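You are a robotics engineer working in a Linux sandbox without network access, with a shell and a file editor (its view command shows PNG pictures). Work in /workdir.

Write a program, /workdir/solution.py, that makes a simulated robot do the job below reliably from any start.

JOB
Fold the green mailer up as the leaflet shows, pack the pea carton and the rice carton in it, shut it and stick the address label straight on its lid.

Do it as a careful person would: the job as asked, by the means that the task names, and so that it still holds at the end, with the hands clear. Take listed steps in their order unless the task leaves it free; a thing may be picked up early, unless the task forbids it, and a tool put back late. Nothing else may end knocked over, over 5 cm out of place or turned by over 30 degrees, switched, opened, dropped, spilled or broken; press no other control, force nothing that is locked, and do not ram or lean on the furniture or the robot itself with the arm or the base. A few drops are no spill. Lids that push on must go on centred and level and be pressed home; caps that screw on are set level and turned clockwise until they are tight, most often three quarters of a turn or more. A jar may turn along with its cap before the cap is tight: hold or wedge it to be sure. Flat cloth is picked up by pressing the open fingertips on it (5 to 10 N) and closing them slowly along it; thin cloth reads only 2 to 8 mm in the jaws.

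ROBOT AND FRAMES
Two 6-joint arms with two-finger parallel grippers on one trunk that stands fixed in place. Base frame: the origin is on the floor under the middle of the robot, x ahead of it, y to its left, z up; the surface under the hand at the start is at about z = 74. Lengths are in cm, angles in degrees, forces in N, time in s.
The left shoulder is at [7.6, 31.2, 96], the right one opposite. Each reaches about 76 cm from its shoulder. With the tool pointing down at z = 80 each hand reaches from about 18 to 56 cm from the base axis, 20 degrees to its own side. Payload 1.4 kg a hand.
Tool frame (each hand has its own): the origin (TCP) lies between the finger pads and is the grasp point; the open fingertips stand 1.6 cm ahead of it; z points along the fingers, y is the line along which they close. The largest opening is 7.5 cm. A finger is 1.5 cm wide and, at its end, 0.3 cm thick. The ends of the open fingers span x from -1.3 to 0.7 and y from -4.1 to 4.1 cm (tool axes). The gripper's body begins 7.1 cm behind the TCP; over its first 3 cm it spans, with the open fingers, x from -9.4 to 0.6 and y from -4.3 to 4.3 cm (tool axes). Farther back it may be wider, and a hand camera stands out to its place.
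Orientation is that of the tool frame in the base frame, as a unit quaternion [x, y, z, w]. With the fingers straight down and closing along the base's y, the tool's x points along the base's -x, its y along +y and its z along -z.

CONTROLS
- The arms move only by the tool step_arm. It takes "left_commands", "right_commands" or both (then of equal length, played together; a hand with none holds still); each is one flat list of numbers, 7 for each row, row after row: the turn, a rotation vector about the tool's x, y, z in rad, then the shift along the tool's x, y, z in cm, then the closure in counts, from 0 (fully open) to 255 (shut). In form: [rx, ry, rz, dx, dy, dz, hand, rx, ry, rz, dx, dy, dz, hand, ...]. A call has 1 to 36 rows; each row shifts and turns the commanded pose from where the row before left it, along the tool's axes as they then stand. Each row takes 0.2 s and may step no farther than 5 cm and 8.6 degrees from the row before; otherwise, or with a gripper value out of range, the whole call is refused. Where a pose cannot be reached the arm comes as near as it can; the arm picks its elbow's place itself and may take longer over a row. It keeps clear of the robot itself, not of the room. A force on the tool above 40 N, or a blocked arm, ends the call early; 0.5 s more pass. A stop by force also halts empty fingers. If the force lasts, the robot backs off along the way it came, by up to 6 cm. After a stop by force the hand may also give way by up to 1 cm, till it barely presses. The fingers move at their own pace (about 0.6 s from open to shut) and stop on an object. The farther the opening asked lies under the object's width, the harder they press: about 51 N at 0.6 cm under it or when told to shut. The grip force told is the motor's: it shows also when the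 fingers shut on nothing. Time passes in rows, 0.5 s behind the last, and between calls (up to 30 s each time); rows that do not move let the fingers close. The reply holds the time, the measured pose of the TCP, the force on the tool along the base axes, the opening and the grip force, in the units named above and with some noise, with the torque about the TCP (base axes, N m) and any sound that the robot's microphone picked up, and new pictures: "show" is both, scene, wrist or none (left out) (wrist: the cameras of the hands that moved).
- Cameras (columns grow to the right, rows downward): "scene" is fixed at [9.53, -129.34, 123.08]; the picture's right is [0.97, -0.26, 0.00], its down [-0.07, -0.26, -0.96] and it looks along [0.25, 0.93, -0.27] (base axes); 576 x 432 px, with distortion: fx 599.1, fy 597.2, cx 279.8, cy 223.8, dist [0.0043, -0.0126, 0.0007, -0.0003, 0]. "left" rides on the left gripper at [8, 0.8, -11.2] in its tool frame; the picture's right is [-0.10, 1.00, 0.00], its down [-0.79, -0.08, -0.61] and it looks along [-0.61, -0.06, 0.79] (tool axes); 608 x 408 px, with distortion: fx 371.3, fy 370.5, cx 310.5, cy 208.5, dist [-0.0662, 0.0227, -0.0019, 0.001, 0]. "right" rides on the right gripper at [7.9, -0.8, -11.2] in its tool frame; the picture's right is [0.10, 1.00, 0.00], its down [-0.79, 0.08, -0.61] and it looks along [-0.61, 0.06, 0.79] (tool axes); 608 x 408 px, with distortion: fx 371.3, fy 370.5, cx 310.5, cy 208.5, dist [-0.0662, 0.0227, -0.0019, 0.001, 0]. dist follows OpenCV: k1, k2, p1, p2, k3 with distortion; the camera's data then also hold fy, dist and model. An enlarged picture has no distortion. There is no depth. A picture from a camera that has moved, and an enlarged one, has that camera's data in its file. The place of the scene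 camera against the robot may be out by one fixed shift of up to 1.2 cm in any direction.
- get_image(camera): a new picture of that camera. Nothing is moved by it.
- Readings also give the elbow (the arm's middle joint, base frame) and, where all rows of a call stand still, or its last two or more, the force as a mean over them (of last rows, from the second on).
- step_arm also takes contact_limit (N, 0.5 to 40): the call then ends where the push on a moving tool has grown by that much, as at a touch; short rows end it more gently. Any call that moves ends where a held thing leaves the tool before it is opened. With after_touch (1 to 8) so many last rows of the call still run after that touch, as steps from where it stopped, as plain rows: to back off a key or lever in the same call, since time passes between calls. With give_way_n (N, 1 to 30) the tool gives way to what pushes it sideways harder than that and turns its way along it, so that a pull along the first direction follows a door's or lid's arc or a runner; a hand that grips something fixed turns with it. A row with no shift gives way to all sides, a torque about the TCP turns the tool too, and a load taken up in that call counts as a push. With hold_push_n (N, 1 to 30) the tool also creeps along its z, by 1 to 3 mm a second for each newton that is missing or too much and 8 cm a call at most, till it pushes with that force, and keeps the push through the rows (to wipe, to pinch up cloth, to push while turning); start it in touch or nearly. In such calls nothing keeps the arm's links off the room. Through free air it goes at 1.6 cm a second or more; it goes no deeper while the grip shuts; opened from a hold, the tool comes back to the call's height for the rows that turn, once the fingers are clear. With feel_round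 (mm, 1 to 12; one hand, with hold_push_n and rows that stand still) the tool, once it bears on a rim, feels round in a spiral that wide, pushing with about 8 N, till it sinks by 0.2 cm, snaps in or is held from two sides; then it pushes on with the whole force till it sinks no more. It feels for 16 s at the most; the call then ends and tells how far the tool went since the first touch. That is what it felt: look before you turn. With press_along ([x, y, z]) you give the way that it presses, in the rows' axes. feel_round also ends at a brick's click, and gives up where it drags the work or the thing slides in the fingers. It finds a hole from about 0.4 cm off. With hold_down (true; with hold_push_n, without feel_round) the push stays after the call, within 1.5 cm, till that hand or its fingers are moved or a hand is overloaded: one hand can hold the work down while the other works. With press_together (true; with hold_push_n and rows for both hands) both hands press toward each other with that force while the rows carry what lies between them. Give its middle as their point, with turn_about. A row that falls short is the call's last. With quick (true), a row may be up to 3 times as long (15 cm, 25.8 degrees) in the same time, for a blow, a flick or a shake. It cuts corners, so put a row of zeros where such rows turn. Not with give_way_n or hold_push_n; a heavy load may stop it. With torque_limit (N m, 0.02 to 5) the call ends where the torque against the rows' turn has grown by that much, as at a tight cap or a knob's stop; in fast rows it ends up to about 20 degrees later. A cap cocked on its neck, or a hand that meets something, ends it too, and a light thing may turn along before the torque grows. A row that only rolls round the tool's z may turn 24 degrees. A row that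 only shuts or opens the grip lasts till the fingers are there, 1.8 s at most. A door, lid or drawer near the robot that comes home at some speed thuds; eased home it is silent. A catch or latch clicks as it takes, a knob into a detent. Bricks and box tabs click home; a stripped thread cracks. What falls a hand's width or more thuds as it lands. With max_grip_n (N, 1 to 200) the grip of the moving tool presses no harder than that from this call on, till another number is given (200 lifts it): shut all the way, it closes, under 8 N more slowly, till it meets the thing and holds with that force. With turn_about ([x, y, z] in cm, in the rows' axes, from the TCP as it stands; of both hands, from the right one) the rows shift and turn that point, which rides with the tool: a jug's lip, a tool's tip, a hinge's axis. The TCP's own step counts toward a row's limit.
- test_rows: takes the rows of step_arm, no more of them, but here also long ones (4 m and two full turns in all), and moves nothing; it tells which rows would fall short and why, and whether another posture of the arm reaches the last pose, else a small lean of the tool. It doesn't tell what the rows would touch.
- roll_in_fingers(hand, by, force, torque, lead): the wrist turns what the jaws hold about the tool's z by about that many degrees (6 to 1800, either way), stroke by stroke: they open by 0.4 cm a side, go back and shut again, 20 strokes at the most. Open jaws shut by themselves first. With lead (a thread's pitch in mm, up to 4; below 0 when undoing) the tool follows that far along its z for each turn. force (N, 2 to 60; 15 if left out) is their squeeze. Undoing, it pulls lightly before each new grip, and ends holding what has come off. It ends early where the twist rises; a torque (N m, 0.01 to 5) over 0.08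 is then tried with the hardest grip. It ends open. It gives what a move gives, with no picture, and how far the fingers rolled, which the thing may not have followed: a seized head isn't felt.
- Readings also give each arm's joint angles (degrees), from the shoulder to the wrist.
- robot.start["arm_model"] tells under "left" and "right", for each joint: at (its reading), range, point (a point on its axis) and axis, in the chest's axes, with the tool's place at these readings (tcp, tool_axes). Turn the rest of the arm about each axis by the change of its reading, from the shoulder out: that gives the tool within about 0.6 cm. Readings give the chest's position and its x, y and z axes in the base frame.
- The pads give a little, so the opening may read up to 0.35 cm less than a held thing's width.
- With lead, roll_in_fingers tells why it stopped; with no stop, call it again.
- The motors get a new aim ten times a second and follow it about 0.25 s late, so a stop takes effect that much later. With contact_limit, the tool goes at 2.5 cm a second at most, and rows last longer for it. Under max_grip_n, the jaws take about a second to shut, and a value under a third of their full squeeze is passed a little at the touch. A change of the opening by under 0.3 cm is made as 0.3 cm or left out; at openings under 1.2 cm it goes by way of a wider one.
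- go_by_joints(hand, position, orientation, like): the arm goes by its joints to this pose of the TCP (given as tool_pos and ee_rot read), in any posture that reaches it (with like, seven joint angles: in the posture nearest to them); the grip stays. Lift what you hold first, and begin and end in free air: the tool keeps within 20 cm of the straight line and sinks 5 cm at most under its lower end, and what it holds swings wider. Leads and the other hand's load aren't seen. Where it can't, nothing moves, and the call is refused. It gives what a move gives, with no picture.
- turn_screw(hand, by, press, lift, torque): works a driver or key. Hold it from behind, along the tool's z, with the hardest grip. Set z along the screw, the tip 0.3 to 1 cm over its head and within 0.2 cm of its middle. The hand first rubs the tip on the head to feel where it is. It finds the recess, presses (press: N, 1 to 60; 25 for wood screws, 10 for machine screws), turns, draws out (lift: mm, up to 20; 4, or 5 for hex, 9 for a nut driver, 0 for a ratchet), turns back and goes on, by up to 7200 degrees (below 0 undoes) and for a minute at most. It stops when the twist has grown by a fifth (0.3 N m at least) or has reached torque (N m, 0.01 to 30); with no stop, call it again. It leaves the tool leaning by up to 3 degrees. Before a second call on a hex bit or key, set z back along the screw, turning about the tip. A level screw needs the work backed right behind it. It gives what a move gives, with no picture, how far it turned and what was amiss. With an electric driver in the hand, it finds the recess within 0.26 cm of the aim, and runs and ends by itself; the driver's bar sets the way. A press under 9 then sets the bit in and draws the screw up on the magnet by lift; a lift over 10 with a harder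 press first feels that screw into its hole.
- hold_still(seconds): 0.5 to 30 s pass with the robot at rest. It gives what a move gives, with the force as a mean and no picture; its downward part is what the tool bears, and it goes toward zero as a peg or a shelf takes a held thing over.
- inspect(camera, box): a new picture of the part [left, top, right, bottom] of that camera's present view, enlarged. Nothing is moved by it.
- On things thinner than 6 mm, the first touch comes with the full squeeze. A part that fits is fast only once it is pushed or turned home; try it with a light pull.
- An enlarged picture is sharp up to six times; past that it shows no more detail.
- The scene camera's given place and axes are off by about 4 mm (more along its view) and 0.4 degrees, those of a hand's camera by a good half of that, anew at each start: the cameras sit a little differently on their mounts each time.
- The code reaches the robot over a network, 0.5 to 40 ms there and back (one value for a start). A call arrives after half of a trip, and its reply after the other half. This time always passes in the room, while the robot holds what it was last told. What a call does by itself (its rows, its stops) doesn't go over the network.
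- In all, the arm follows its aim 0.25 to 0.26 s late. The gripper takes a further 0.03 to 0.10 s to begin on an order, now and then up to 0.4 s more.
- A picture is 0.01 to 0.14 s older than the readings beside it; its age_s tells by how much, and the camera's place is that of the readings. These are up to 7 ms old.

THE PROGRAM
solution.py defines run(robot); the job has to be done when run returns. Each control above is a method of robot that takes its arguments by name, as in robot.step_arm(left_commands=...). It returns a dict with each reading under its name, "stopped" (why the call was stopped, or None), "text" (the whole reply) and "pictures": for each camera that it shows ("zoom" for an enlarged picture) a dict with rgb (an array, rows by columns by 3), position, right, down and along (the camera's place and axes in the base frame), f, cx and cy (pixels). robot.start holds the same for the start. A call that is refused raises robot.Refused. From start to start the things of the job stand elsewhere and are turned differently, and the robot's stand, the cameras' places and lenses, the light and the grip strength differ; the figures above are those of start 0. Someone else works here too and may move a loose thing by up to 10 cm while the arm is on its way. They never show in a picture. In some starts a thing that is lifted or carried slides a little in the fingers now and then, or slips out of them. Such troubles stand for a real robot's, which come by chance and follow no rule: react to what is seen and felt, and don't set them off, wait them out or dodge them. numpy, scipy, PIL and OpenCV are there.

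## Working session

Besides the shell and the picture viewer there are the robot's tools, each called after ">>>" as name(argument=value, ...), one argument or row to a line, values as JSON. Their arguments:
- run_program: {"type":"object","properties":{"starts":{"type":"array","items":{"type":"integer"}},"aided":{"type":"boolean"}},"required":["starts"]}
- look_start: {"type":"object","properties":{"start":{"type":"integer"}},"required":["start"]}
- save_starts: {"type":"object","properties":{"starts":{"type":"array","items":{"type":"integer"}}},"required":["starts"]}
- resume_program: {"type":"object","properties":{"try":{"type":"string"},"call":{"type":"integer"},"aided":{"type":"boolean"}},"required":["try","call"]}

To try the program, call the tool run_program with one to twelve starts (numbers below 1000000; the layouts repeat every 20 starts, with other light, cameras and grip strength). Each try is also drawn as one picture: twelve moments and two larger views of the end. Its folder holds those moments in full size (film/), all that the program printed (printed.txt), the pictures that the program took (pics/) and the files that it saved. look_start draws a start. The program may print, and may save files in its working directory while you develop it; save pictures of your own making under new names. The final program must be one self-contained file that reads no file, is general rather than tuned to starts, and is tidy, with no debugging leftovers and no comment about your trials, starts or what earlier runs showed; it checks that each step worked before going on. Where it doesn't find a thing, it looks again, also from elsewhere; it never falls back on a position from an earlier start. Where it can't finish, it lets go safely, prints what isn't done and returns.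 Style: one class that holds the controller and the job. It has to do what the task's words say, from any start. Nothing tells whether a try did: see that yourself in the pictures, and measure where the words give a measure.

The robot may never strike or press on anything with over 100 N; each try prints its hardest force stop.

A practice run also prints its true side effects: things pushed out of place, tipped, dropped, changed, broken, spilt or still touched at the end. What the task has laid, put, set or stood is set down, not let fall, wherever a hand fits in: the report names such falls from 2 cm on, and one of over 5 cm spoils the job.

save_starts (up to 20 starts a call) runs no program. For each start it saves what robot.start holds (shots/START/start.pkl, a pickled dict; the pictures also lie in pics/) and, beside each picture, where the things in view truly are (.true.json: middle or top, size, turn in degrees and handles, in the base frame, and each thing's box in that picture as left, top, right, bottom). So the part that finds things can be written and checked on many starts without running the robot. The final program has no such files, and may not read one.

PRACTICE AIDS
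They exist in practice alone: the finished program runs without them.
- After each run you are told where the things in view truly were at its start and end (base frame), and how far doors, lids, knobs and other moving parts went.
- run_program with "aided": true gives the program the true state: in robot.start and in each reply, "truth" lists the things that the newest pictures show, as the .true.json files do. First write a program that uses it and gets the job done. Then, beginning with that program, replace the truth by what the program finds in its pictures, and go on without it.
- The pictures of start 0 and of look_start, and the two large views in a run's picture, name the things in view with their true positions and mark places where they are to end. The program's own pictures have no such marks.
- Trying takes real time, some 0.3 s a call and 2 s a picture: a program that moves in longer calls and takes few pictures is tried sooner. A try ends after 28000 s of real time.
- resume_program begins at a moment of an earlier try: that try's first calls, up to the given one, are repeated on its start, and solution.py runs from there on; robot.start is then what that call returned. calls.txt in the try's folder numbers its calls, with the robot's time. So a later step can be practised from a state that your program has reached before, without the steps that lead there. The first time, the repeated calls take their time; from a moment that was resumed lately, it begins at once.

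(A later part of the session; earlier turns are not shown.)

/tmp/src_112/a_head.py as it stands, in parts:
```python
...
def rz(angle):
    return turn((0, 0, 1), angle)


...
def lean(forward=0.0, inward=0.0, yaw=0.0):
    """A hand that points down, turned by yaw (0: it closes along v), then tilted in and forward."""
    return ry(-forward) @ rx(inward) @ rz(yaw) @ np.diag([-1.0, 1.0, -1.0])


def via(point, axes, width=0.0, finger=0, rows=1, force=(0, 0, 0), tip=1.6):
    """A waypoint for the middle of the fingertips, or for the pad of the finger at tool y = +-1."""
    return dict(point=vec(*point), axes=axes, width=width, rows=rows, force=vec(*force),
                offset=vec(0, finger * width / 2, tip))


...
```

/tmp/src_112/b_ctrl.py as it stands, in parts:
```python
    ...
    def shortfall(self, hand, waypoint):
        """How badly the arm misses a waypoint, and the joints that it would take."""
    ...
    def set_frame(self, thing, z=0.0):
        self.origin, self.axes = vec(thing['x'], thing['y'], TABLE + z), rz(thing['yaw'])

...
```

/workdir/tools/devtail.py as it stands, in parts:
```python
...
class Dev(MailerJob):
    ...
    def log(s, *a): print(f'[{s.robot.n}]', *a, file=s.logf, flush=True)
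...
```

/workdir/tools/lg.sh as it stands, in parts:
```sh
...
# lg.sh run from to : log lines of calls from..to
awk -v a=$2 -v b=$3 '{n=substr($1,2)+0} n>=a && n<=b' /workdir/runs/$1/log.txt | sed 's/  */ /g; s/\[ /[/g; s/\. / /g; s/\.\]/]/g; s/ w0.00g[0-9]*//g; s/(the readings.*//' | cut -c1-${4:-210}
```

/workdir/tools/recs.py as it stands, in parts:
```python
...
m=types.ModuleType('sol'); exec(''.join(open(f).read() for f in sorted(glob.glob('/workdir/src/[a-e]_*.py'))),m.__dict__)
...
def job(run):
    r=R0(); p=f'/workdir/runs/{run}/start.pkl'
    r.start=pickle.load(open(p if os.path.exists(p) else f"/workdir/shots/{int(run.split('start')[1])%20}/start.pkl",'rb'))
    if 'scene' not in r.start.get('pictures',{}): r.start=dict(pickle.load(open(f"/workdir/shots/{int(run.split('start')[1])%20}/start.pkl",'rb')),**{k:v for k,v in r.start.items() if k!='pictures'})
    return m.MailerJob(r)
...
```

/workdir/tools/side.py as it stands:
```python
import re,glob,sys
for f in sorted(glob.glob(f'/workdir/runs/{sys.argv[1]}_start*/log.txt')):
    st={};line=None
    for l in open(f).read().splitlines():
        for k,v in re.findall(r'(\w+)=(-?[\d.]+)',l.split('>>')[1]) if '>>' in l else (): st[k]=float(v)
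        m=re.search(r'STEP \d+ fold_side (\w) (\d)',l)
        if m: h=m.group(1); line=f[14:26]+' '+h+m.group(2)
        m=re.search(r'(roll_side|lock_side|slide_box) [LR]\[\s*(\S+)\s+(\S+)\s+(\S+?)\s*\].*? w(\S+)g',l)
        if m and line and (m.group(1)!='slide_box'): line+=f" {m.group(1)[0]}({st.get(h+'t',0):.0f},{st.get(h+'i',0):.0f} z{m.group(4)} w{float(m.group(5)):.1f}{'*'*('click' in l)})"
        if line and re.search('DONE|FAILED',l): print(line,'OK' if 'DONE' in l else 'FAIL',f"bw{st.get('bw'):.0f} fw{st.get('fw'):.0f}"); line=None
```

```bash
cd /workdir; sed -n '/def raise_side/,/def slide_box/p;/def lock_side/,$p' src/d_fold.py; python3 tools/side.py 112 | cut -c1-200
```

```text
    def raise_side(self):
        """Lift a side's edge by friction, pinch its inner wall and pull the outer wall up with it."""
        def along(angle):
            return vec(0, -cosd(angle), sind(angle))

        def normal(angle):
            return vec(0, sind(angle), cosd(angle))

        def at(outer, inner, radius):
            return vec(-1, -10.3, 0.15) + 5.5 * along(outer) + radius * along(outer + inner)

        def pinch(outer, inner, width=0.0, radius=2.9, rows=2, finger=0, force=0.0):
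            return via(at(outer, inner, radius), rx(90 - outer - inner) @ lean(31), width, finger, rows,
                       force * normal(outer))

        creased = False
        for inward, forward, force in ((8, 15, 7), (4, 10, 7), (11, 14, 8), (1, 6, 8), (7, 19, 9), (-2, 10, 9)):
            def axes(angle):
                return rx(inward - 0.14 * angle) @ lean(np.interp(angle, (0, 70), (forward, 31)))

            def lifted(angle, rows):
                return via(at(min(angle / 4, 5), angle, 5.7) - (0, 0, 0.15), axes(angle), 5, -1, rows,
                           3 * normal(angle) - force * along(angle))

            self.move([via(point, axes(0), 5, -1, rows, push) for point, rows, push in (
                ((-1, -23, 7), 1, (0, 0, 0)), ((-1, -22.9, 1.5), 1, (0, 0, 0)), ((-1, -22.6, 0), 3, (0, 0, -5)),
                ((-1, -21.5, 0), 4, (0, force + 1, -5.5)), ((-1, -21.5, 0), 3, (0, force, -1)))])
            if creased or self.tip()[1] < -20:
                self.move([lifted(angle, 3) for angle in (8, 18, 30)])
            if not creased:
                # A first, short lift leaves the edge off the table, where the next one meets it with the whole pad.
                creased = bool(self.tip()[1] < -19 and self.tip()[2] > 2)
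                self.move([lifted(30, 5)] * creased + [via(self.tip() + (0, -creased, 1), axes(20), 5, -1, 2),
                                                       via((-1, -23.5, 5), axes(0), 5, -1)])
                if not creased:
                    self.glance()
                continue
            self.move([lifted(angle, 2) for angle in (45, 60, 75, 82)]
                      + [via(at(0, 70, 5.9), axes(70), 5, -1, 2, -2 * along(70)),
                         via(at(0, 45, 7.2), rx(5) @ lean(28), 5, -1, 2), via(at(0, 20, 6.5), rx(25) @ lean(25), 5, -1),
                         via(at(0, 20, 3.4), rx(30) @ lean(28), 5, -1, 3)])
            self.move([pinch(0, 58, rows=5, finger=-1), pinch(0, 60, rows=3)])
            if self.width() > 0.1:
                self.move([pinch(*step, force=2) for step in ((12, 58), (25, 52), (45, 42), (65, 30), (86, 15))])
                self.wait(2)
                self.move([pinch(70, 15), pinch(58, 20, 4, rows=4), pinch(58, 20, 4, 8)])
                return True
            self.move([pinch(0, 60, 5, 8)])
            self.glance()
        return False

    def square_front(self):
        """Nudge the front wall in until it stands upright."""
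        pushing = lean(25, 15, 90)
        self.move([via(point, pushing) for point in ((-6, -16, 13), (-9, -7, 9), (-8.7, -5, 3.2))]
                  + [via((-6.8, -5, 3.2), pushing, rows=3), via((-6.5, -5, 3.2), pushing, rows=4, force=(4.5, 0, -0.5)),
                     via((-6.5, -5, 3.2), pushing, rows=3, force=(4.5, 0, -0.5)),
                     via((-8.7, -5, 3.2), pushing, rows=3), via((-9, -8, 9), pushing)])

    def square_back(self):
        """Stand the back wall upright by the lid's wing, and bend that wing out of the side's way."""
        pinching = lean(-2, 62, 90)
        bending, wing = rz(24) @ pinching, 6.3 + 12.3 * cosd(min(self.mailer['back'], 90))
        self.move([via((-2, -19, 14), lean(10, 45, 90), 6), via((wing, -16, 14), pinching, 6.5),
                   via((wing, -10.4, 12.3), pinching, 6.5), via((6, -10.4, 12.3), pinching, 0.9, rows=5),
                   via((6.2, -10.6, 12.3), bending, 0.5, rows=4), via((6.2, -10.6, 12.3), bending, 0.5, rows=4),
                   via((6.4, -10.6, 12.3), bending, 5, rows=3), via((7.5, -17, 15), rz(10) @ pinching, 5),
                   via((0, -22, 15), lean(8, 25, 40), 5)])

    def roll_side(self):
        """One finger stands the outer wall up, the other rolls the inner wall over and down against it.

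        The wall's top has two creases. The inner fingertip works close to them and slips away from them,
        since only then does the outer crease give way, which has to be bent well for the tabs to go home.
        """
        def inner(v, z, inward, width, force=0.0):
            return via((-1, v, z), rx(inward) @ lean(30), width, 1, 2, (0, force, 0))

        def outer(angle, inward, width, radius, force, down=0.0, rows=3):
            point = vec(-1, -10.3, 0) + rx(-angle) @ vec(0, -radius, -0.3)
            return via(point, rx(inward) @ lean(30), width, -1, rows, (0, force, -down))

        self.heard = ''
        self.move([inner(-19.5, 12, 25, 2), inner(-19.3, 7.2, 35, 2), inner(-14.5, 7.2, 48, 4, 1),
                   inner(-11.5, 7.2, 52, 6, 2), outer(42, 54, 6, 3.7, 2, rows=2), outer(62, 56, 5.6, 3.9, 2.5, rows=2),
                   outer(78, 58, 4.6, 4.3, 3, rows=2), outer(90, 58, 3.8, 4.6, 4)])
        self.move([outer(90, *step) for step in ((58, 2.3, 4.6, 6, 2), (45, 2.0, 4.6, 7, 8), (30, 1.9, 4.6, 7, 13),
                                                 (12, 2.2, 4.5, 6, 13), (0, 2.6, 3.7, 3, 8))])
        if self.tip()[2] < 4.4:
            self.move([via((-1, -10, 3.7), lean(30), rows=rows) for rows in (4, 3)])
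        return 0.5 < self.width() < 1.6

    def slide_box(self):
    def lock_side(self):
        """Tilt the shut jaws on the rolled wall: that shears its inner layer down until the tabs click home."""
        def tilted(angle, width=0.0, rows=3, push=0.0):
            return via(vec(-1, -10.45, 5.6) + rx(-angle) @ vec(0, 0.45, -1.9), rx(-angle) @ lean(30), width, rows=rows,
                       force=push * vec(0, -0.6, -1))

        for angle in (26, 30, 32):
            if 'click' in self.heard:
                break
            self.move([tilted(0, rows=4), tilted(12, push=3), tilted(angle, rows=6, push=7), tilted(angle, push=7)])
            self.move([tilted(angle - 3, 2.5, 1, 5), tilted(angle - 10, 2.5), tilted(0, 2.5)])
        return 'click' in self.heard

    def is_locked(self):
        """Whether the side looks more like a locked one than like any that has sprung back."""
        views = self.look()
        states = [dict(self.mailer, **dict(zip(self.loose, angles)))
                  for angles in ((90, 85, 95), (52, 35, 71), (60, 34, 79), (52, 50, 20), (3, 30, 10))]
        best = max(states, key=lambda state: self.cover(views, 'mailer', state) @ (1, -1))
        if best is states[0] or self.mailer[self.work + ' wall'] > 70:
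            self.mailer = best
        return best is states[0]

    def fold_side(self, hand, attempt):
        self.use(hand)
        wall, top, inner = (hand + name for name in (' wall', ' top', ' inner'))
        self.loose = {wall: (0, 90), top: (0, 90), inner: (0, 100)}
        if self.mailer.get(wall, 0) > 70 and self.is_locked():
            return True
        if self.mailer.get(wall, 0) < 25 and self.mailer.get(self.other + ' wall', 0) < 25:
            self.keep_placed()
        self.hold_base(16, [via((-4, -19, 15), lean(14, 20, 75))])
        if self.mailer.get(self.other + ' inner', 0) < 80:
            self.square_front()
        self.square_back()
        latched = False
        if self.mailer.get(wall, 0) > 25 or self.raise_side():
            if self.roll_side():
                self.slide_box()
                latched = self.lock_side()
            self.move([via((-1, -10.6, z), lean(30), 7, rows=4) for z in (4, 10)])
            self.mailer.update({wall: 90, top: 83, inner: 96} if latched else {wall: 52, top: 40, inner: 60})
        self.move(self.rise(self.work), self.rise(self.other))
        if latched:
            self.mailer.update({'front': 90, 'back': 90, hand + ' front ear': 90, hand + ' back ear': 90})
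        return self.is_locked()

112_start121 l0 r(38,4 z4.7 w3.8) r(99,52 z3. w2.5) r(69,111 z3.4 w0.8) l(92,89 z3.4 w1.6*) l(88,89 z3.7 w2.5) OK bw87 fw86
112_start121 r0 r(33,4 z5. w3.8) r(99,45 z3.4 w2.5) r(83,81 z3.6 w1.4) l(91,89 z3.4 w1.6*) l(91,89 z3.8 w2.5) OK bw87 fw86
112_start122 l0 r(37,6 z4.9 w3.8) r(76,27 z5.6 w2.7) FAIL bw86 fw80
112_start122 l1 r(43,13 z4.8 w3.8) r(94,67 z1.8 w2.4) r(68,112 z2. w0.9) l(81,99 z4.2 w1.4*) l(81,99 z3.1 w2.5) OK bw88 fw85
112_start122 r0 r(-5,3 z4. w3.8) r(7,12 z4.2 w2.5) r(7,-0 z4.7 w0.3) FAIL bw88 fw85
112_start122 r1 r(-12,-15 z4.4 w3.7) r(0,3 z3.2 w2.6) r(-4,-3 z3.5 w0.7) l(14,-3 z4.2 w1.0) l(4,4 z4. w2.3) l(22,-4 z3.7 w1.3) l(9,4 z4. w2.5) l(26,-4 z3.7 w1.3) l(11,3 z4. w2.3) FAIL bw88 fw85
112_start122 r2 r(11,-5 z4. w4.0) r(24,0 z6.3 w2.5) FAIL bw88 fw85
112_start122 r3 r(14,-6 z3.9 w4.0) r(26,-1 z6.4 w2.4) FAIL bw88 fw85
112_start123 l0 r(8,41 z4.8 w3.8) r(23,128 z2.9 w2.5) r(55,128 z3.1 w0.8) l(62,118 z3.7 w1.4) l(47,107 z3.4 w2.5) l(71,107 z3.8 w1.6) l(50,107 z3.4 w2.4) l(80,100 z3.4 w1.8*) l(76,100 z3.6 w2.5) OK bw
112_start123 r0 r(33,7 z4.9 w3.8) r(99,48 z2.9 w2.7) r(69,111 z3.2 w0.8) l(94,87 z3.3 w1.6*) l(94,87 z3.5 w2.5) OK bw90 fw88
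112_start125 l0 r(7,44 z4.7 w3.8) r(20,135 z2.2 w2.6) r(56,124 z2.4 w0.8) l(61,119 z3.5 w1.6) l(45,110 z3.4 w2.5) l(72,110 z3.6 w1.8) l(50,105 z3.5 w2.5) l(79,101 z3.3 w1.9*) l(75,101 z3.5 w2.5) OK bw
112_start125 r0 r(37,6 z4.8 w3.8) r(100,46 z3.4 w2.5) r(75,94 z3.6 w1.3) l(93,88 z3.4 w1.6*) l(88,88 z3.6 w2.6) OK bw89 fw88
112_start128 l0 r(14,36 z4.8 w3.8) r(90,60 z3.1 w2.5) r(69,111 z3.4 w0.8) l(94,87 z3.5 w1.6*) l(89,87 z3.6 w2.5) OK bw90 fw87
112_start128 r0 r(32,7 z4.9 w3.8) r(99,45 z3.4 w2.5) r(84,80 z3.5 w1.5) l(94,86 z3.5 w1.5*) l(90,86 z3.5 w2.5) OK bw90 fw87
112_start129 l0 r(33,7 z5.2 w3.8) r(98,52 z3.3 w2.4) r(69,111 z3.5 w0.8) l(94,87 z4. w1.4*) l(94,87 z3.5 w2.6) OK bw90 fw85
112_start129 r0 r(38,2 z4.8 w3.8) r(99,44 z3.5 w2.4) r(75,94 z3.7 w1.2) l(94,86 z3.5 w1.5*) l(94,86 z3.8 w2.5) OK bw90 fw89
112_start132 l0 r(35,5 z4.8 w3.8) r(99,49 z2.8 w2.7) r(73,107 z3.2 w0.9) l(94,87 z3.7 w1.5*) l(94,87 z3.6 w2.5) OK bw89 fw86
112_start132 r0 r(34,7 z4.9 w3.8) r(99,48 z3.3 w2.4) r(83,81 z3.5 w1.5) l(93,87 z3.4 w1.5*) l(93,87 z3.7 w2.5) OK bw89 fw86
112_start133 l0 r(37,6 z4.6 w3.8) r(99,51 z3.2 w2.4) r(69,111 z3.4 w0.8) l(92,88 z3.6 w1.5*) l(88,88 z3.6 w2.5) OK bw88 fw86
112_start133 r0 r(31,6 z5. w3.8) r(99,45 z3.3 w2.4) r(84,79 z3.5 w1.5) l(94,87 z3.4 w1.5*) l(94,87 z3.7 w2.5) OK bw88 fw86
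112_start134 l0 r(39,6 z4.5 w3.8) r(99,50 z3. w2.5) r(69,111 z3.4 w0.8) l(92,88 z3. w1.6*) l(88,88 z3.5 w2.5) OK bw87 fw86
112_start134 r0 r(38,3 z4.8 w3.8) r(99,50 z2.9 w2.5) r(69,111 z3.2 w0.8) l(91,90 z3.3 w1.6*) l(91,90 z3.6 w2.5) OK bw87 fw86
112_start136 l0 r(43,4 z4.9 w3.8) r(90,30 z4.5 w2.7) FAIL bw85 fw88
112_start136 l1 r(50,12 z5.1 w3.8) r(79,31 z4.9 w2.7) FAIL bw83 fw88
112_start136 l2 r(50,13 z4.5 w3.8) r(79,31 z5. w2.4) FAIL bw83 fw88
112_start136 l3 r(50,14 z5.7 w3.8) r(50,14 z2.2 w2.6) r(50,14 z4.2 w0.0) FAIL bw83 fw88
112_start138 l0 r(34,3 z4.9 w3.8) r(76,42 z4.8 w2.5) FAIL bw87 fw81
112_start138 l1 r(42,18 z4.5 w3.8) r(99,50 z2.8 w2.5) r(69,111 z3.2 w0.8) l(92,89 z3.5 w1.6*) l(92,89 z3.7 w2.6) OK bw87 fw86
112_start138 r0 r(34,4 z4.9 w3.8) r(100,44 z3.5 w2.5) r(82,82 z3.8 w1.4) l(92,88 z3.5 w1.5*) l(92,88 z3.8 w2.5) OK bw87 fw86
112_start139 l0 r(8,43 z4.7 w3.8) r(37,116 z2.9 w2.5) r(55,124 z2.9 w0.8) l(80,100 z3.5 w1.6*) l(80,100 z3.6 w2.5) OK bw89 fw85
112_start139 r0 r(34,4 z5. w3.8) r(100,43 z3.6 w2.5) r(76,91 z3.8 w1.3) l(94,87 z3.6 w1.5*) l(89,87 z3.7 w2.6) OK bw89 fw89
```

```bash
cd /workdir; for s in 125 134; do awk '/STEP 6 /{s=1} /STEP 7 /{s=0} s' runs/112_start$s/log.txt | grep "raise_side\|roll_side\|STEP" | sed 's/  */ /g; s/\[ /[/g; s/\. / /g; s/\.\]/]/g; s/raise_side/rs/; s/roll_side/roll/; s/ [fb]w=[0-9]*//g; s/ [lr][fb]e=[0-9]*//g' | cut -c1-150; done
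```

```text
[148] STEP 6 fold_side l 0 t 314.8 real 638
[155] rs L[-1.8 -21.4 0.3] d[-0.8 0.1 0.3] F[-1 -6 -1] w5.02g3 a2 
[156] rs L[-1.9 -20.6 3.6] d[-0.9 -0.1 -0.2] F[2 -8 -1] w5.04g4 a2 >> lt=15 li=14
[157] rs L[-0.9 -23.7 5.3] d[0.1 -0.2 0.3] F[-5 -1 1] w4.97g0 a1 >> lt=0 li=0
[158] rs L[-1.7 -21.4 0.2] d[-0.7 0.1 0.2] F[-1 -7 -2] w5.02g3 a2 
[159] rs L[-1.7 -20.5 3.6] d[-0.7 -0.1 -0.2] F[2 -7 2] w5.04g4 a2 >> lt=14 li=14
[160] rs L[-1.4 -18.9 1.2] d[-0.4 0.1 -0.1] F[1 -1 2] w4.97g0 a1 >> lt=7 li=39
[161] rs L[-1.5 -17.2 2.4] d[-0.5 0.1 -0.3] F[0 -1 -3] w0.22g53 a1 >> lw=5 li=46
[162] rs L[-1.5 -10.3 8.2] d[-0.5 -0.2 -0.3] F[-2 -7 0] w0.22g53 a1 >> lw=85 li=14
[164] rs L[-0.9 -14.6 13 ] d[0.1 0.3 0.4] F[3 1 -1] w4.01g0 a0 >> lw=44 li=31
[165] roll L[-1.5 -10.5 4.7] d[-0.5 0.1 0.1] F[-1 -7 2] w3.82g1 a1 >> lw=90 li=44
[166] roll L[-2.6 -10.1 2.2] d[-1.6 0.5 -1.5] F[-1 -3 3] w2.57g1 a4 >> lt=20 li=135
[167] roll L[-2.2 -9.9 2.4] d[-1.2 0.1 -1.3] F[1 3 -6] w0.83g46 a3 >> lt=56 li=124
[148] STEP 6 fold_side l 0 t 321.8 real 648
[155] rs L[-1.3 -21.3 0.2] d[-0.3 0.2 0.2] F[-2 -5 0] w5.03g2 a1 
[156] rs L[-1.3 -20.4 3.5] d[-0.3 -0 -0.3] F[3 -8 1] w5.05g4 a1 >> lt=14 li=14
[157] rs L[-0.8 -23.5 5.1] d[0.2 0 0.1] F[-4 0 0] w4.99g0 a1 >> lt=-0 li=0
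[158] rs L[-1.3 -21.2 0.2] d[-0.3 0.3 0.2] F[-4 -7 1] w5.05g3 a1 
[159] rs L[-1.3 -20.3 3.6] d[-0.3 0.1 -0.1] F[3 -7 0] w5.05g3 a1 >> lw=4 lt=14 li=14
[160] rs L[-1 -19.1 1 ] d[-0 -0.1 -0.3] F[-2 -2 3] w4.99g0 a1 >> lw=0 lt=30 li=7
[161] rs L[-1.1 -17 2.5] d[-0.1 0.2 -0.2] F[5 -2 -4] w0.21g52 a1 >> lw=4 lt=42 li=13
[162] rs L[-1.2 -10.1 7.7] d[-0.2 0 -0.8] F[1 -3 -4] w0.21g52 a1 >> lw=88 lt=13 li=0
[164] rs L[-0.7 -14.7 12.7] d[0.3 0.1 0 ] F[0 0 -2] w3.98g0 a1 >> lw=46 lt=26 li=6
[165] roll L[-1.1 -10.7 4.5] d[-0.1 -0.1 -0.1] F[-1 -9 2] w3.78g1 a1 >> lw=90 lt=39
[166] roll L[-1 -10.4 3 ] d[-0 0.2 -0.7] F[-2 -4 6] w2.48g3 a1 >> lt=99 li=50
[167] roll L[-0.8 -10.2 3.4] d[0.2 -0.2 -0.3] F[2 2 -4] w0.84g52 a1 >> lt=69 li=111
```

```bash
cd /workdir; sed -n '/def room/,/def work_place/p;/def place_blank/,/def raise_front/p' src/d_fold.py; for s in 136 122; do grep "DONE\|FAILED\|STOP\|RAISED" runs/112_start$s/log.txt | sed 's/  */ /g; s/ [lr][fb]e=[0-9-]*?*//g; s/ [lr][wtiG]=[0-9-]*?*//g' | cut -c1-130 | head -24; done
```

```text
    def room(self, x):
        """The least and the greatest y of the blank at which the hands pass the boards and the feeder."""
        pea, rice, label = (self.found[kind] for kind in ('pea', 'rice', 'label'))
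        goods = dict(x=(pea['x'] + rice['x']) / 2, y=(pea['y'] + rice['y']) / 2,
                     yaw=np.degrees(np.arctan2(rice['y'] - pea['y'], rice['x'] - pea['x'])))

        def limit(side, thing, outline, sweep):
            points = face(outline)[1] @ rz(thing['yaw']).T + (thing['x'] - x, thing['y'], 0)
            return side * np.min(side * points[:, 1] - np.interp(points[:, 0], *sweep))

        return (max(limit(-1, label, FEEDER_BOARD, SWEEP_LOW), limit(-1, label, FEEDER, SWEEP_HIGH)),
                min(limit(1, goods, GOODS_BOARD, SWEEP_LOW), limit(1, goods, GOODS_LIP, SWEEP_MIDDLE)))

    def work_place(self):
    def place_blank(self, attempt):
        x, y = self.work_place()
        self.loose = {}

        def placed(slack):
            return abs(self.mailer['x'] - x) < slack and abs(self.mailer['yaw']) < 3 * slack and self.has_room(slack - 0.4)

        self.look()
        if not placed(1.1):
            self.drag(x, y)
            self.look()
        return placed(1.2 + 0.3 * attempt)

    def keep_placed(self):
        """Slide the blank back where it has strayed far. Its sides must still lie flat."""
        x, y = self.work_place()
        if not (x - 2.5 < self.mailer['x'] < max(x, 41) + 2.2 and abs(self.mailer['yaw']) < 7 and self.has_room(1.3)):
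            self.drag(x, y)
            self.look()

    # ------------------------------------------------------------------ front and back wall

    def lift_front_edge(self, arc):
        """With the back wall held down, push on the blank's front edge and lift it by friction."""
        def push(angle, force, lift):
            return force * vec(cosd(angle), 0.25, -sind(angle)) + lift * vec(sind(angle), 0, cosd(angle))

        for forward, inward, force in ((3, 0, 6), (3, -4, 7), (0, 0, 8), (4, 4, 7), (6, -2, 6), (-2, -7, 8)):
            def raised(angle, rows):
                return via(arc(angle), lean(forward - 0.5 * angle, inward, 90), 7, 1, rows, push(angle, force, 2))

            axes = lean(forward, inward, 90)
            self.move([via(arc(0) + (-1.55, 0, 1.2), axes, 7, 1), via(arc(0) - (1.15, 0, 0), axes, 7, 1, 3, (0, 0, -3)),
                       via(arc(0), axes, 7, 1, 4, (force + 2, 0.25 * force, -3)),
                       via(arc(0), axes, 7, 1, 2, (force, 0.25 * force, -1))])
            start = self.tip()[0]
            holds = start < -10.2
            for angles, rows, limit in (((4, 9, 14), 4, 1.6), ((21, 27, 33), 3, 4.2)):
                if holds:
                    self.move([raised(angle, rows) for angle in angles])
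                    holds = self.tip()[0] - start < limit
            if holds:
                self.move([via(arc(22), lean(-7, inward, 90), 7, 1, 2, push(20, 3, 0)),
                           via(arc(13), lean(0, inward, 90), 7, 1, 2), via(arc(12, 19.5), lean(10, inward, 90), 7, 1, 2)])
                return True
            self.move([via(self.tip() + (0, 0, 1), axes, 7, 1), via(arc(0) + (-1.55, 0, 4), axes, 7, 1)])
            self.glance()
        return False

    def raise_front(self, attempt):
[51] DONE place_blank | 39.1 -6.4 -3
[66] DONE raise_front fw=54? bw=34? | 39.8 -5.7 -5
[98] DONE fold_front fw=88? bw=33? | 39.2 -6.4 -2
[123] DONE fold_back fw=87? bw=144? | 39.8 -6.6 -3
[137] DONE fold_ears r fw=83? bw=89? | 39.7 -6.6 -4
[151] DONE fold_ears l fw=83? bw=88? | 39.8 -6.5 -3
[175] FAILED fold_side l fw=88? bw=86? | 39.9 -6.5 -3
[189] FAILED fold_side l fw=88? bw=85? | 40.1 -6.5 -3
[194] STOP stopped in row 36 (left hand): the held thing left the tool; the commanded pose is now the measured one
[206] FAILED fold_side l fw=88? bw=85? lid=7? | 40.6 -6.3 -8
[211] STOP stopped in row 35 (left hand): the held thing left the tool; the commanded pose is now the measured one
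[213] STOP stopped in row 3 (right hand): the force on the tool passed its limit at 40 N (the readings are from after the stop); t
[226] FAILED fold_side l fw=88? bw=87? lid=15? | 44.7 -6.4 -21
[58] FAILED place_blank | 50.2 -9.5 -20
[79] FAILED place_blank | 49.5 -9.5 -18
[99] FAILED place_blank | 48.6 -9.6 -15
[110] STOP stopped in row 3 (left hand): the force on the tool passed its limit at 40 N (the readings are from after the stop); th
[119] FAILED place_blank | 47.2 -9.7 -11
[135] DONE place_blank | 44.9 -9.7 -4
[150] DONE raise_front fw=54 bw=33? | 45.9 -9.0 -5
[180] DONE fold_front fw=83 bw=32? | 46.2 -8.9 -9
[215] DONE fold_back fw=82? bw=140? | 45.6 -9.3 -10
[241] DONE fold_ears r fw=80? bw=81? | 44.6 -11.4 -4
[255] DONE fold_ears l fw=80? bw=78? | 44.6 -11.3 -4
[279] FAILED fold_side l fw=83? bw=85? | 44.8 -11.4 -4
[284] STOP stopped in row 34 (left hand): the held thing left the tool; the commanded pose is now the measured one
[301] DONE fold_side l fw=88? bw=88? | 44.4 -4.8 -2
[305] STOP stopped in row 29 (right hand): the held thing left the tool; the commanded pose is now the measured one
[340] FAILED fold_side r fw=88? bw=88? | 44.3 -4.7 5
[344] STOP stopped in row 28 (right hand): the held thing left the tool; the commanded pose is now the measured one
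[347] STOP stopped in row 30 (right hand): the held thing left the tool; the commanded pose is now the measured one
[367] FAILED fold_side r fw=88? bw=88? | 45.6 -3.8 -1
[380] FAILED fold_side r fw=88? bw=87? | 46.6 0.4 -6
[393] FAILED fold_side r fw=88? bw=87? | 45.5 0.5 -14
```

```bash
cd /workdir; f(){ sed 's/  */ /g; s/\[ /[/g; s/\. / /g; s/\.\]/]/g; s/raise_side/rs/; s/roll_side/roll/; s/ w0.00g[0-9]*//g' | cut -c1-${1:-170}; }; awk '/STEP 6 /{s=1} /FAILED/{if(s)exit} s' runs/112_start136/log.txt | grep -v "park\|\] raise_side" | f; grep "FAILED fold_side l" runs/112_start136/log.txt | head -1 | f 250;  echo; awk '/STEP 6 /{s=1} /FAILED/{if(s)exit} s' runs/112_start138/log.txt | grep "roll_side\|square" | f;  grep "FAILED fold_side l" runs/112_start138/log.txt | head -1 | f 250; grep "DONE fold_ears l" runs/112_start1*/log.txt | sed 's/runs.112_start//; s/.log.txt.*ears l//' | f 120
```

```text
[151] STEP 6 fold_side l 0 t 314.8 real 635
[152] hold_base L[-4 -19.1 15.1] d[0 -0.1 0.1] F[3 1 1] a0 R[-0.6 -8.2 14 ] d[-0.1 -0.2 -0 ] F[-3 -2 0] a0 
[153] hold_base.press R[-0.6 -4.2 2.3] d[-0.1 -0 0 ] F[-1 0 2] a0 
[154] hold_base.press R[-0.9 -4.4 0.6] d[-0.4 -0.2 0.3] F[-3 -2 24] a1 
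[155] square_front L[-9 -8.1 9 ] d[-0 -0.1 0 ] F[2 4 -2] a0 >> fw=88
[157] square_back L[-0.1 -22 15.1] d[-0.1 0 0.1] F[4 0 0] w4.96g0 a0 >> bw=80 lG=-2
[158] rs L[-1.4 -21.3 0.2] d[-0.4 0.2 0.2] F[3 -5 -2] w5.00g3 a1 
[159] rs L[-1.4 -20.3 3.9] d[-0.4 0.2 0.2] F[4 -6 0] w5.02g4 a1 >> lw=5 lt=16 li=15
[160] rs L[-0.8 -23.5 5.2] d[0.2 0 0.2] F[-3 0 0] w4.96g0 a1 >> lw=0 lt=1 li=-1
[161] rs L[-1.4 -21.2 0.2] d[-0.4 0.3 0.2] F[-2 -7 -1] w5.00g3 a1 
[162] rs L[-1.3 -20.1 4 ] d[-0.3 0.4 0.2] F[3 -5 1] w5.02g3 a1 >> lw=4 lt=20 li=15
[163] rs L[-1.1 -19.2 1.4] d[-0.1 -0.2 0.1] F[-1 0 2] w4.96g0 a0 >> lw=0 lt=42 li=3
[164] rs L[-1.3 -17.2 2.7] d[-0.3 0 0 ] F[1 0 -1] w0.21g54 a1 >> lt=52
[165] rs L[-1.2 -10.6 8 ] d[-0.2 -0.5 -0.5] F[-1 -6 -2] w0.21g54 a1 >> lw=82 lt=22 li=-2
[167] rs L[-1 -15 12.9] d[-0 -0.1 0.3] F[-2 0 -3] w3.96g0 a0 >> lw=43 lt=38
[168] roll L[-0.9 -10.6 4.9] d[0.1 -0 0.3] F[0 -7 4] w3.80g1 a1 >> lw=90 lt=43 li=4
[169] roll L[-0.7 -10.3 4.5] d[0.3 0.3 0.8] F[-2 -5 10] w2.68g2 a1 >> bw=85 lfe=99 lt=90 li=30 lbe=95
[170] fold_side L[-1 -10.7 10.2] d[-0 -0.1 0.2] F[0 0 -3] w7.04g0 a0 >> lw=51 lfe=89 lt=50 li=12 lbe=89
[171] fold_side L[-1 -10.9 12.7] d[0 -0.1 0.1] F[1 3 -4] w7.04g0 a0 R[-0.9 -4.2 12.8] d[-0 0.2 0.2] F[-1 -1 -2] a1 
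[175] LOOK True err 0.32 0.02 -0.3 lw=51 lt=1 li=62 b=0 || true fw=88? bw=86? lbe=89 lfe=89 lw=51 lt=50 li=12 rbe=90 rfe=86 | 39.9 -6.5 -3
[175] FAILED fold_side l fw=88? bw=86? lbe=89 lfe=89 lw=51 lt=50 li=12 rbe=90 rfe=86 | 39.9 -6.5 -3

[170] square_front L[-8.8 -8 9 ] d[0.2 0 0 ] F[3 4 -2] a1 >> fw=86
[172] square_back L[0.1 -21.9 15.1] d[0.1 0.1 0.1] F[4 -1 0] w5.00g0 a0 >> lG=-2
[190] roll L[-1.1 -10.3 4.9] d[-0.1 0.3 0.3] F[0 -7 1] w3.81g1 a1 >> lw=90 lt=34 li=3 lbe=92
[191] roll L[-1.1 -10 4.8] d[-0.1 0.6 1.1] F[-7 -7 17] w2.48g3 a1 >> lfe=96 lt=76 li=42 lbe=106
[197] FAILED fold_side l fw=84? bw=89? lbe=87 lfe=88 lw=51 lt=42 li=18 rbe=87? rfe=87 | 39.4 -2.0 -3
121 fw=83? bw=88? lbe=88 lfe=87 lG=3 rbe=87 rfe=86 | 41.8 -0.7 -5
122 fw=80? bw=78? lbe=87 lfe=86 lG=3 rbe=87 rfe=86 | 44.6 -11.3 -4
123 fw=83? bw=82? lbe=87 lfe=88 lG=3 rbe=87 rfe=88 | 38.8 -9.4 -2
125 fw=84? bw=83? lbe=87 lfe=88 lG=3 rbe=88 rfe=89 | 40.2 1.3 -1
128 fw=83? bw=90? lbe=87 lfe=88 rbe=86 rfe=89 | 39.3 3.6 2
129 fw=81? bw=88? lbe=90 lfe=86 rbe=85 rfe=86 | 39.0 -12.0 -2
132 fw=81? bw=88? lbe=88 lfe=87 lG=3 rbe=87 rfe=88 | 45.0 -4.4 -4
133 fw=81? bw=89? lbe=88 lfe=88 rbe=86 rfe=88 | 42.2 0.4 -4
134 fw=83? bw=84? lbe=91 lfe=87 lG=3 rbe=88 rfe=86 | 38.2 4.0 -5
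136 fw=83? bw=88? lbe=90 lfe=89 lG=3 rbe=90 rfe=86 | 39.8 -6.5 -3
138 fw=81? bw=87? lbe=87 lfe=88 rbe=87 rfe=87 | 39.4 -2.0 -4
139 fw=80? bw=84? lbe=91 lfe=87 lG=3 rbe=86 rfe=89 | 41.3 2.1 4
```

```bash
cd /workdir; cat > tools/walls.py <<'E'
import sys,re,glob
for f in sorted(sum((glob.glob(f'/workdir/runs/{p}_*/log.txt') for p in sys.argv[1:]),[])):
    st={}; out=[]; on=False; last=None
    for l in open(f):
        if 'STEP' in l:
            on='fold_side' in l; 
            if on: out.append('\n  '+''.join(l.split()[4:6])+f" fw{st.get('fw')} bw{st.get('bw')}"); last=None
        w=l.split()
        name=w[1] if len(w)>1 else ''
        if on and name=='roll_side' and last!='roll_side': out.append(f"| pre-roll fw{st.get('fw')} bw{st.get('bw')} lid{st.get('lid',0)}")
        part=l.split('>>')[1] if '>>' in l else l.split('true')[1] if ' true' in l else l if name in('DONE','FAILED') else ''
        for k,v in re.findall(r'(\w+)=(-?\d+)',part): st[k]=v
        if on and name=='LOOK' and not any('err' in o for o in out[-3:]) and last is None: pass
        if on and name in('square_front','square_back'): out.append(f"{name[7:]}:fw{st.get('fw')} bw{st.get('bw')}")
        if on and name in('DONE','FAILED'): out.append(name); on=False
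        if name=='LOOK': st['err']=' '.join(w[4:7])
        if on and name=='hold_base': out.append('err '+st.get('err',''))
        last=name
    print(f.split('/')[3][-3:],' '.join(o for o in ' '.join(out).split('\n') if o.strip().startswith('l')).strip())
E
python3 tools/walls.py 101 112 | cut -c1-230
```

```text
100 l0 fwNone bwNone err 0.02 -0.19 -0.4 front:fw87 bw85 back:fw87 bw89 | pre-roll fw81 bw89 lid0 DONE
103 l0 fwNone bwNone err 0.14 -0.08 -0.3 front:fw88 bw83 back:fw88 bw88 | pre-roll fw88 bw88 lid0 DONE
104 l0 fwNone bwNone err 0.06 -0.21 -0.6 front:fw87 bw85 back:fw87 bw85 | pre-roll fw87 bw85 lid0 DONE
106 l0 fwNone bwNone err 0.10 -0.12 -0.1 front:fw86 bw90 back:fw86 bw90 | pre-roll fw86 bw90 lid0 DONE
107 l0 fwNone bwNone err 0.04 -0.10 0.0 front:fw82 bw88 back:fw82 bw88 | pre-roll fw86 bw88 lid0 DONE
110 l0 fwNone bwNone err -0.02 -0.04 0.4 front:fw85 bw87 back:fw85 bw87 | pre-roll fw85 bw87 lid0 DONE
111 l0 fwNone bwNone err 0.10 0.04 -0.3 front:fw88 bw83 back:fw88 bw87 | pre-roll fw88 bw87 lid0 DONE
113 l0 fwNone bwNone err 0.07 -0.13 0.4 front:fw87 bw88 back:fw87 bw88 | pre-roll fw87 bw88 lid0 DONE
115 l0 fwNone bwNone err 0.20 -0.09 -0.4 front:fw85 bw88 back:fw85 bw88 | pre-roll fw85 bw88 lid0 DONE
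116 l0 fwNone bwNone err 0.20 -0.08 0.5 front:fw88 bw87 back:fw88 bw87 | pre-roll fw88 bw85 lid13 DONE
117 l0 fwNone bwNone err 0.03 -0.05 0.2 front:fw83 bw82 back:fw83 bw88 | pre-roll fw87 bw88 lid0 DONE
118 l0 fwNone bwNone err 0.19 0.09 0.0 front:fw86 bw82 back:fw86 bw89 | pre-roll fw86 bw87 lid0 DONE
121 l0 fw83 bw88 err 0.05 -0.07 0.2 front:fw87 bw88 back:fw87 bw88 | pre-roll fw81 bw88 lid-2 DONE
122 l0 fw80 bw78 err 0.12 -0.15 0.1 front:fw80 bw78 back:fw80 bw86 | pre-roll fw80 bw86 lid3 FAILED    l1 fw83 bw85 err 0.09 0.08 -0.0 front:fw83 bw85 back:fw83 bw83 | pre-roll fw83 bw83 lid3 DONE
123 l0 fw83 bw82 err 0.09 -0.12 -0.5 front:fw88 bw82 back:fw88 bw82 | pre-roll fw81 bw87 lid0 DONE
125 l0 fw84 bw83 err 0.15 -0.01 -0.1 front:fw88 bw83 back:fw88 bw89 | pre-roll fw88 bw89 lid2 DONE
128 l0 fw83 bw90 err 0.15 0.01 -0.1 front:fw87 bw90 back:fw87 bw90 | pre-roll fw87 bw90 lid-1 DONE
129 l0 fw81 bw88 err 0.11 -0.21 -0.0 front:fw85 bw88 back:fw85 bw88 | pre-roll fw85 bw88 lid-2 DONE
132 l0 fw81 bw88 err -0.01 -0.15 -0.1 front:fw86 bw88 back:fw86 bw88 | pre-roll fw86 bw88 lid-2 DONE
133 l0 fw81 bw89 err 0.08 -0.16 -0.1 front:fw86 bw89 back:fw86 bw89 | pre-roll fw86 bw89 lid1 DONE
134 l0 fw83 bw84 err 0.18 -0.19 0.1 front:fw86 bw84 back:fw86 bw87 | pre-roll fw86 bw87 lid1 DONE
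136 l0 fw83 bw88 err 0.18 -0.19 -0.7 front:fw88 bw88 back:fw88 bw80 | pre-roll fw88 bw80 lid-2 FAILED    l1 fw88 bw86 err 0.32 0.02 -0.3 front:fw88 bw86 back:fw88 bw79 | pre-roll fw88 bw79 lid-2 FAILED    l2 fw88 bw85 err 0.34 0.0
138 l0 fw81 bw87 err 0.06 -0.00 -0.0 front:fw86 bw87 back:fw86 bw87 | pre-roll fw81 bw89 lid-2 FAILED    l1 fw84 bw89 err -0.03 -0.06 -0.4 front:fw86 bw89 back:fw86 bw89 | pre-roll fw86 bw89 lid-2 DONE
139 l0 fw80 bw84 err 0.11 -0.09 -0.1 front:fw85 bw84 back:fw85 bw89 | pre-roll fw85 bw89 lid-0 DONE
```

```bash
cd /workdir; grep -n "^\[15[5-7]\]\|^\[17[89]\]\|^\[18[0-2]\]" runs/112_start136/log.txt | sed 's/  */ /g' | cut -c1-200; sed -n '155,158p' runs/112_start136/calls.txt | cut -c1-200; python3 - <<'E'
import sys; sys.path.insert(0,'tools')
from recs import *
j=job('112_start136'); j.set_frame(dict(x=39.8,y=-6.5,yaw=-3)); lean,via,rz=m.lean,m.via,m.rz
p=lean(-2,62,90); b=rz(24)@p
for w in [via((-9,-8,9),lean(25,15,90)),via((-2,-19,14),lean(10,45,90),6),via((6.7,-16,14),p,6.5),via((6.7,-10.4,12.3),p,6.5),via((6.2,-10.6,12.3),b,.5),via((7.5,-17,15),rz(10)@p,5),via((0,-22,15),lean(8,25,40),5)]:
    s,q=j.shortfall('left',w); print(round(s,2),np.degrees(q).round(0))
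E
```

```text
129:[155] square_front L[-9. -8.1 9. ] d[-0. -0.1 0. ] F[ 2 4 -2] w0.00g40 a0 >> fw=88
130:[157] square_back L[ -0.1 -22. 15.1] d[-0.1 0. 0.1] F[4 0 0] w4.96g0 a0 >> bw=80 lG=-2
150:[178] hold_base.press R[-0.8 -4.4 0.6] d[-0.3 -0.2 0.3] F[-3 -2 25] w0.00g41 a1 
151:[179] square_front L[-9.1 -7.9 9.2] d[-0.1 0.1 0.2] F[ 3 5 -1] w0.00g42 a0 
152:[181] square_back L[ -0.1 -21.9 15.2] d[-0.1 0.1 0.2] F[ 5 0 -1] w4.98g0 a0 >> bw=79 lG=-21
153:[182] roll_side L[ -0.8 -10.4 5.1] d[0.2 0.2 0.5] F[-1 -7 1] w3.80g1 a1 >> lw=91 lfe=94 lbe=94 lG=-3
155 327.4 s step_arm
156 335.2 s step_arm
157 339.9 s step_arm
158 344.3 s step_arm
0.0 [ 57.  14. 126.  13. 100. -41.]
0.0 [ 14.  10. 121.  30.  48. -76.]
0.0 [  9.  38.  87.  46.  28. -77.]
0.0 [ 16.  39.  91.  28.  30. -63.]
1.02 [  16.   62.   48.   86.   30. -106.]
0.0 [   8.   52.   61.   79.   29. -101.]
0.0 [ 15.  21.  98.  48.  67. -27.]
```

```bash
cd /workdir; python3 - <<'E'
import sys; sys.path.insert(0,'tools')
from recs import *
j=job('112_start136'); lean,via,rz=m.lean,m.via,m.rz
for ln,fw,tw in ((62,-2,24),(52,-2,24),(52,6,24),(62,8,24),(62,16,24),(62,-2,12)):
  print('lean',ln,fw,tw)
  for h,ys in (('left',(2,-3,-6.5,-12)),('right',(2,-4))):
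    o=[]
    for y in ys:
      for x in (39,45):
        j.set_frame(dict(x=x,y=y,yaw=-3)); s,q=j.shortfall(h,via((6.2,-10.6,12.3),rz(tw)@lean(fw,ln,90),.5)); q=np.degrees(q); o.append(f'{x},{y}:{s:.1f}/{q[3]:.0f}/{q[2]:.0f}')
    print('  ',h[0],' '.join(o))
E
```

```text
lean 62 -2 24
   l 39,2:2.5/86/63 45,2:4.5/86/45 39,-3:1.3/86/57 45,-3:3.6/86/36 39,-6.5:0.7/86/50 45,-6.5:3.2/86/29 39,-12:0.1/86/37 45,-12:3.4/75/28
   r 39,2:0.0/82/65 45,2:1.8/86/43 39,-4:1.7/84/70 45,-4:3.0/86/52
lean 52 -2 24
   l 39,2:0.9/86/61 45,2:3.4/86/43 39,-3:0.2/86/54 45,-3:2.9/86/35 39,-6.5:0.0/84/49 45,-6.5:2.8/86/28 39,-12:0.0/82/39 45,-12:3.4/75/28
   r 39,2:0.0/75/69 45,2:1.0/86/41 39,-4:0.0/83/69 45,-4:1.9/86/50
lean 52 6 24
   l 39,2:0.9/76/71 45,2:1.6/86/45 39,-3:0.0/74/67 45,-3:1.0/86/37 39,-6.5:0.0/69/66 45,-6.5:0.8/86/29 39,-12:0.0/64/60 45,-12:1.3/76/28
   r 39,2:0.0/62/82 45,2:0.0/77/52 39,-4:0.1/72/81 45,-4:0.3/85/53
lean 62 8 24
   l 39,2:3.0/73/75 45,2:3.2/86/46 39,-3:1.0/75/68 45,-3:1.8/86/40 39,-6.5:0.0/76/62 45,-6.5:1.4/86/32 39,-12:0.0/65/61 45,-12:1.3/77/28
   r 39,2:0.0/69/79 45,2:0.1/84/48 39,-4:2.3/68/85 45,-4:2.4/80/58
lean 62 16 24
   l 39,2:3.4/60/87 45,2:3.6/71/63 39,-3:1.3/62/81 45,-3:1.8/74/53 39,-6.5:0.0/63/75 45,-6.5:0.5/79/43 39,-12:0.0/51/74 45,-12:0.0/74/35
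   r 39,2:0.0/58/89 45,2:0.4/68/65 39,-4:2.7/56/95 45,-4:2.8/65/73
lean 62 -2 12
   l 39,2:0.0/78/70 45,2:1.1/86/45 39,-3:0.0/67/73 45,-3:0.2/86/36 39,-6.5:0.0/58/74 45,-6.5:0.0/81/34 39,-12:0.0/47/72 45,-12:0.0/71/31
   r 39,2:0.0/52/88 45,2:0.0/67/61 39,-4:0.0/69/83 45,-4:0.0/82/55
```

```bash
cd /workdir; python3 - <<'E'
import sys; sys.path.insert(0,'tools')
from recs import *
j=job('112_start136'); lean,via,rz=m.lean,m.via,m.rz
for ln,fw,tw in ((46,0,0),(46,0,20),(46,0,15),(40,0,20)):
  print('lean',ln,fw,tw)
  for h,ys in (('left',(2,-3,-6.5,-12)),('right',(2,-4))):
    o=[]
    for y in ys:
      for x in (39,42,45):
        j.set_frame(dict(x=x,y=y,yaw=-3)); s,q=j.shortfall(h,via((6.2,-10.6,12.3),rz(tw)@lean(fw,ln,90),.5)); q=np.degrees(q); o.append(f'{s:.1f}/{q[3]:.0f}/{q[5]:.0f}')
      o.append('|')
    print('  ',h[0],' '.join(o))
E
sed -n '/def plan/,/def move/p' src/b_ctrl.py
```

```text
lean 46 0 0
   l 0.0/48/-79 0.0/53/-80 0.0/59/-81 | 0.0/42/-70 0.0/47/-71 0.0/54/-73 | 0.0/38/-64 0.0/44/-66 0.0/51/-67 | 0.0/35/-56 0.0/41/-58 0.0/49/-60 |
   r 0.0/34/-63 0.0/38/-65 0.0/43/-66 | 0.0/42/-75 0.0/46/-76 0.0/51/-76 |
lean 46 0 20
   l 0.0/78/-107 0.0/86/-108 1.4/86/-105 | 0.0/73/-98 0.0/82/-100 1.0/86/-98 | 0.0/70/-93 0.0/80/-94 1.2/84/-93 | 0.0/67/-84 0.0/81/-86 2.0/74/-83 |
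   r 0.0/63/-92 0.0/69/-94 0.0/78/-95 | 0.0/70/-104 0.0/76/-104 0.0/84/-105 |
lean 46 0 15
   l 0.0/70/-100 0.0/77/-101 0.2/86/-102 | 0.0/65/-91 0.0/72/-93 0.0/84/-94 | 0.0/61/-85 0.0/70/-87 0.1/83/-89 | 0.0/58/-77 0.0/68/-79 0.9/74/-79 |
   r 0.0/55/-85 0.0/61/-87 0.0/68/-88 | 0.0/63/-97 0.0/69/-97 0.0/75/-98 |
lean 40 0 20
   l 0.0/74/-103 0.0/82/-104 0.9/86/-103 | 0.0/71/-95 0.0/79/-96 0.8/86/-96 | 0.0/69/-90 0.0/79/-91 1.1/83/-91 | 0.0/69/-82 0.2/81/-84 2.2/74/-82 |
   r 0.0/62/-89 0.0/68/-91 0.0/77/-92 | 0.0/67/-99 0.0/73/-100 0.0/81/-101 |
    def plan(self, ways):
        """Rows for each hand, and the waypoint that each row leads to."""
        rows, leads_to = {hand: [] for hand in ways}, []
        for index in range(max(len(way) for way in ways.values())):
            count, legs = 1, {}
            for hand, way in ways.items():
                start, end = self.aim[hand], way[min(index, len(way) - 1)]
                twist = np.degrees(rotvec(start['axes'].T @ end['axes']))
                legs[hand], self.aim[hand] = (start, end, twist), end
                shift = end['place'] - start['place']
                lands = (end['place'] + end['axes'] @ end['offset'])[2] < TABLE + 1.3
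                count = int(np.ceil(max(count, end['rows'] if index < len(way) else 1, np.linalg.norm(twist) / 7,
                                        np.linalg.norm(shift) / 3, -shift[2] * lands / 0.7,
                                        np.linalg.norm(end['force'] - start['force']) / 5)))
            for part in np.arange(1, count + 1) / count:
                steps, before = {}, dict(self.last)
                for hand, (start, end, twist) in legs.items():
                    goal = {key: start[key] + part * (end[key] - start[key])
                            for key in ('place', 'width', 'offset', 'force')}
                    place, axes = self.command(hand, dict(goal, axes=start['axes'] @ spin(part * twist)))
                    steps[hand] = (place - self.sent[hand][0], rotvec(self.sent[hand][1].T @ axes),
                                   round(255 * (1 - np.clip(goal['width'], 0, 7.5) / 7.5)))
                split = 1 + int(max(max(np.linalg.norm(shift) / 4.8, np.linalg.norm(twist) / 0.145,
                                        np.max(abs(self.last[hand] - before[hand]) / PACE[int(legs[hand][1]['rows'] > 1)]))
                                    for hand, (shift, twist, _) in steps.items()))
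                leads_to += [index] * split
                for hand, (shift, twist, closure) in steps.items():
                    for _ in range(split):
                        place, axes = self.sent[hand]
                        rows[hand].append([*twist / split, *axes.T @ shift / split, closure])
                        self.sent[hand] = place + shift / split, axes @ spin(np.degrees(twist / split))
        return rows, leads_to

    def move(self, work=(), other=(), grip=None, resumed=0, **named):
```

```bash
cd /workdir; f(){ sed 's/  */ /g; s/\[ /[/g; s/\. / /g; s/\.\]/]/g; s/raise_side/rs/; s/roll_side/roll/; s/ w0.00g[0-9]*//g' | cut -c1-${1:-170}; }; for r in 112_start138 112_start121 112_start123 101_start100; do awk '/STEP 6 /{s=1} /roll_side/{if(s)exit} s' runs/$r/log.txt | grep -B1 "fw=" | f 150 | tail -4; echo; done; awk '/STEP 6 /{s=1} /roll_side/{if(s)exit} s' runs/112_start138/log.txt | grep -c raise_side
```

```text
[182] LOOK True err -0.19 0.19 -0.8 b=0 || true fw=86 bw=89 lbe=87? lfe=71 rbe=87 rfe=87 | 39.5 -2.1 -4
--
[186] rs L[-1.2 -16.6 2.8] d[-0.2 0.7 0.1] F[3 -1 -4] w0.21g55 a2 >> lw=11 lt=40 li=7
[187] rs L[-1.4 -10.1 7.6] d[-0.4 -0 -0.8] F[-2 -7 -4] w0.21g56 a2 >> lfe=88 fw=81 lw=84 lt=19 li=-2

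[159] square_front L[-9 -7.9 9.1] d[0 0.1 0.1] F[1 3 -2] a0 >> fw=87
--
[168] rs L[-1.3 -17 2.6] d[-0.3 0.3 -0.1] F[1 0 -3] w0.21g52 a1 >> lt=48
[169] rs L[-1.3 -10.3 8.1] d[-0.3 -0.2 -0.4] F[-2 -5 -2] w0.21g52 a1 >> fw=81 lfe=88 lw=82 lt=21 li=-2

[175] LOOK True err -0.13 0.05 0.5 b=0 || true fw=88 bw=87 lbe=87 lfe=71 lt=3 li=3 rbe=87 rfe=88 | 38.9 -9.4 -2
--
[179] rs L[-1.5 -17 2.3] d[-0.5 0.2 -0.3] F[0 -2 -5] w0.20g53 a1 >> li=47 lw=4
[180] rs L[-1.6 -10.3 8.1] d[-0.6 -0.1 -0.4] F[-5 -10 -1] w0.20g53 a2 >> lfe=88 li=15 lw=83 fw=81

[161] LOOK True err -0.04 0.10 0.2 b=0 || true fw=86 bw=89 lbe=89? lfe=70 rbe=86 rfe=87 | 41.2 -2.5 -3
--
[165] rs L[-1.1 -17.1 2.5] d[-0.1 0.1 -0.2] F[2 -1 -3] w0.22g51 a1 >> li=40 lw=5
[166] rs L[-1.2 -10.5 8 ] d[-0.2 -0.3 -0.4] F[-2 -5 0] w0.22g51 a1 >> fw=81 lfe=88 li=14 lt=7 lw=81

14
```

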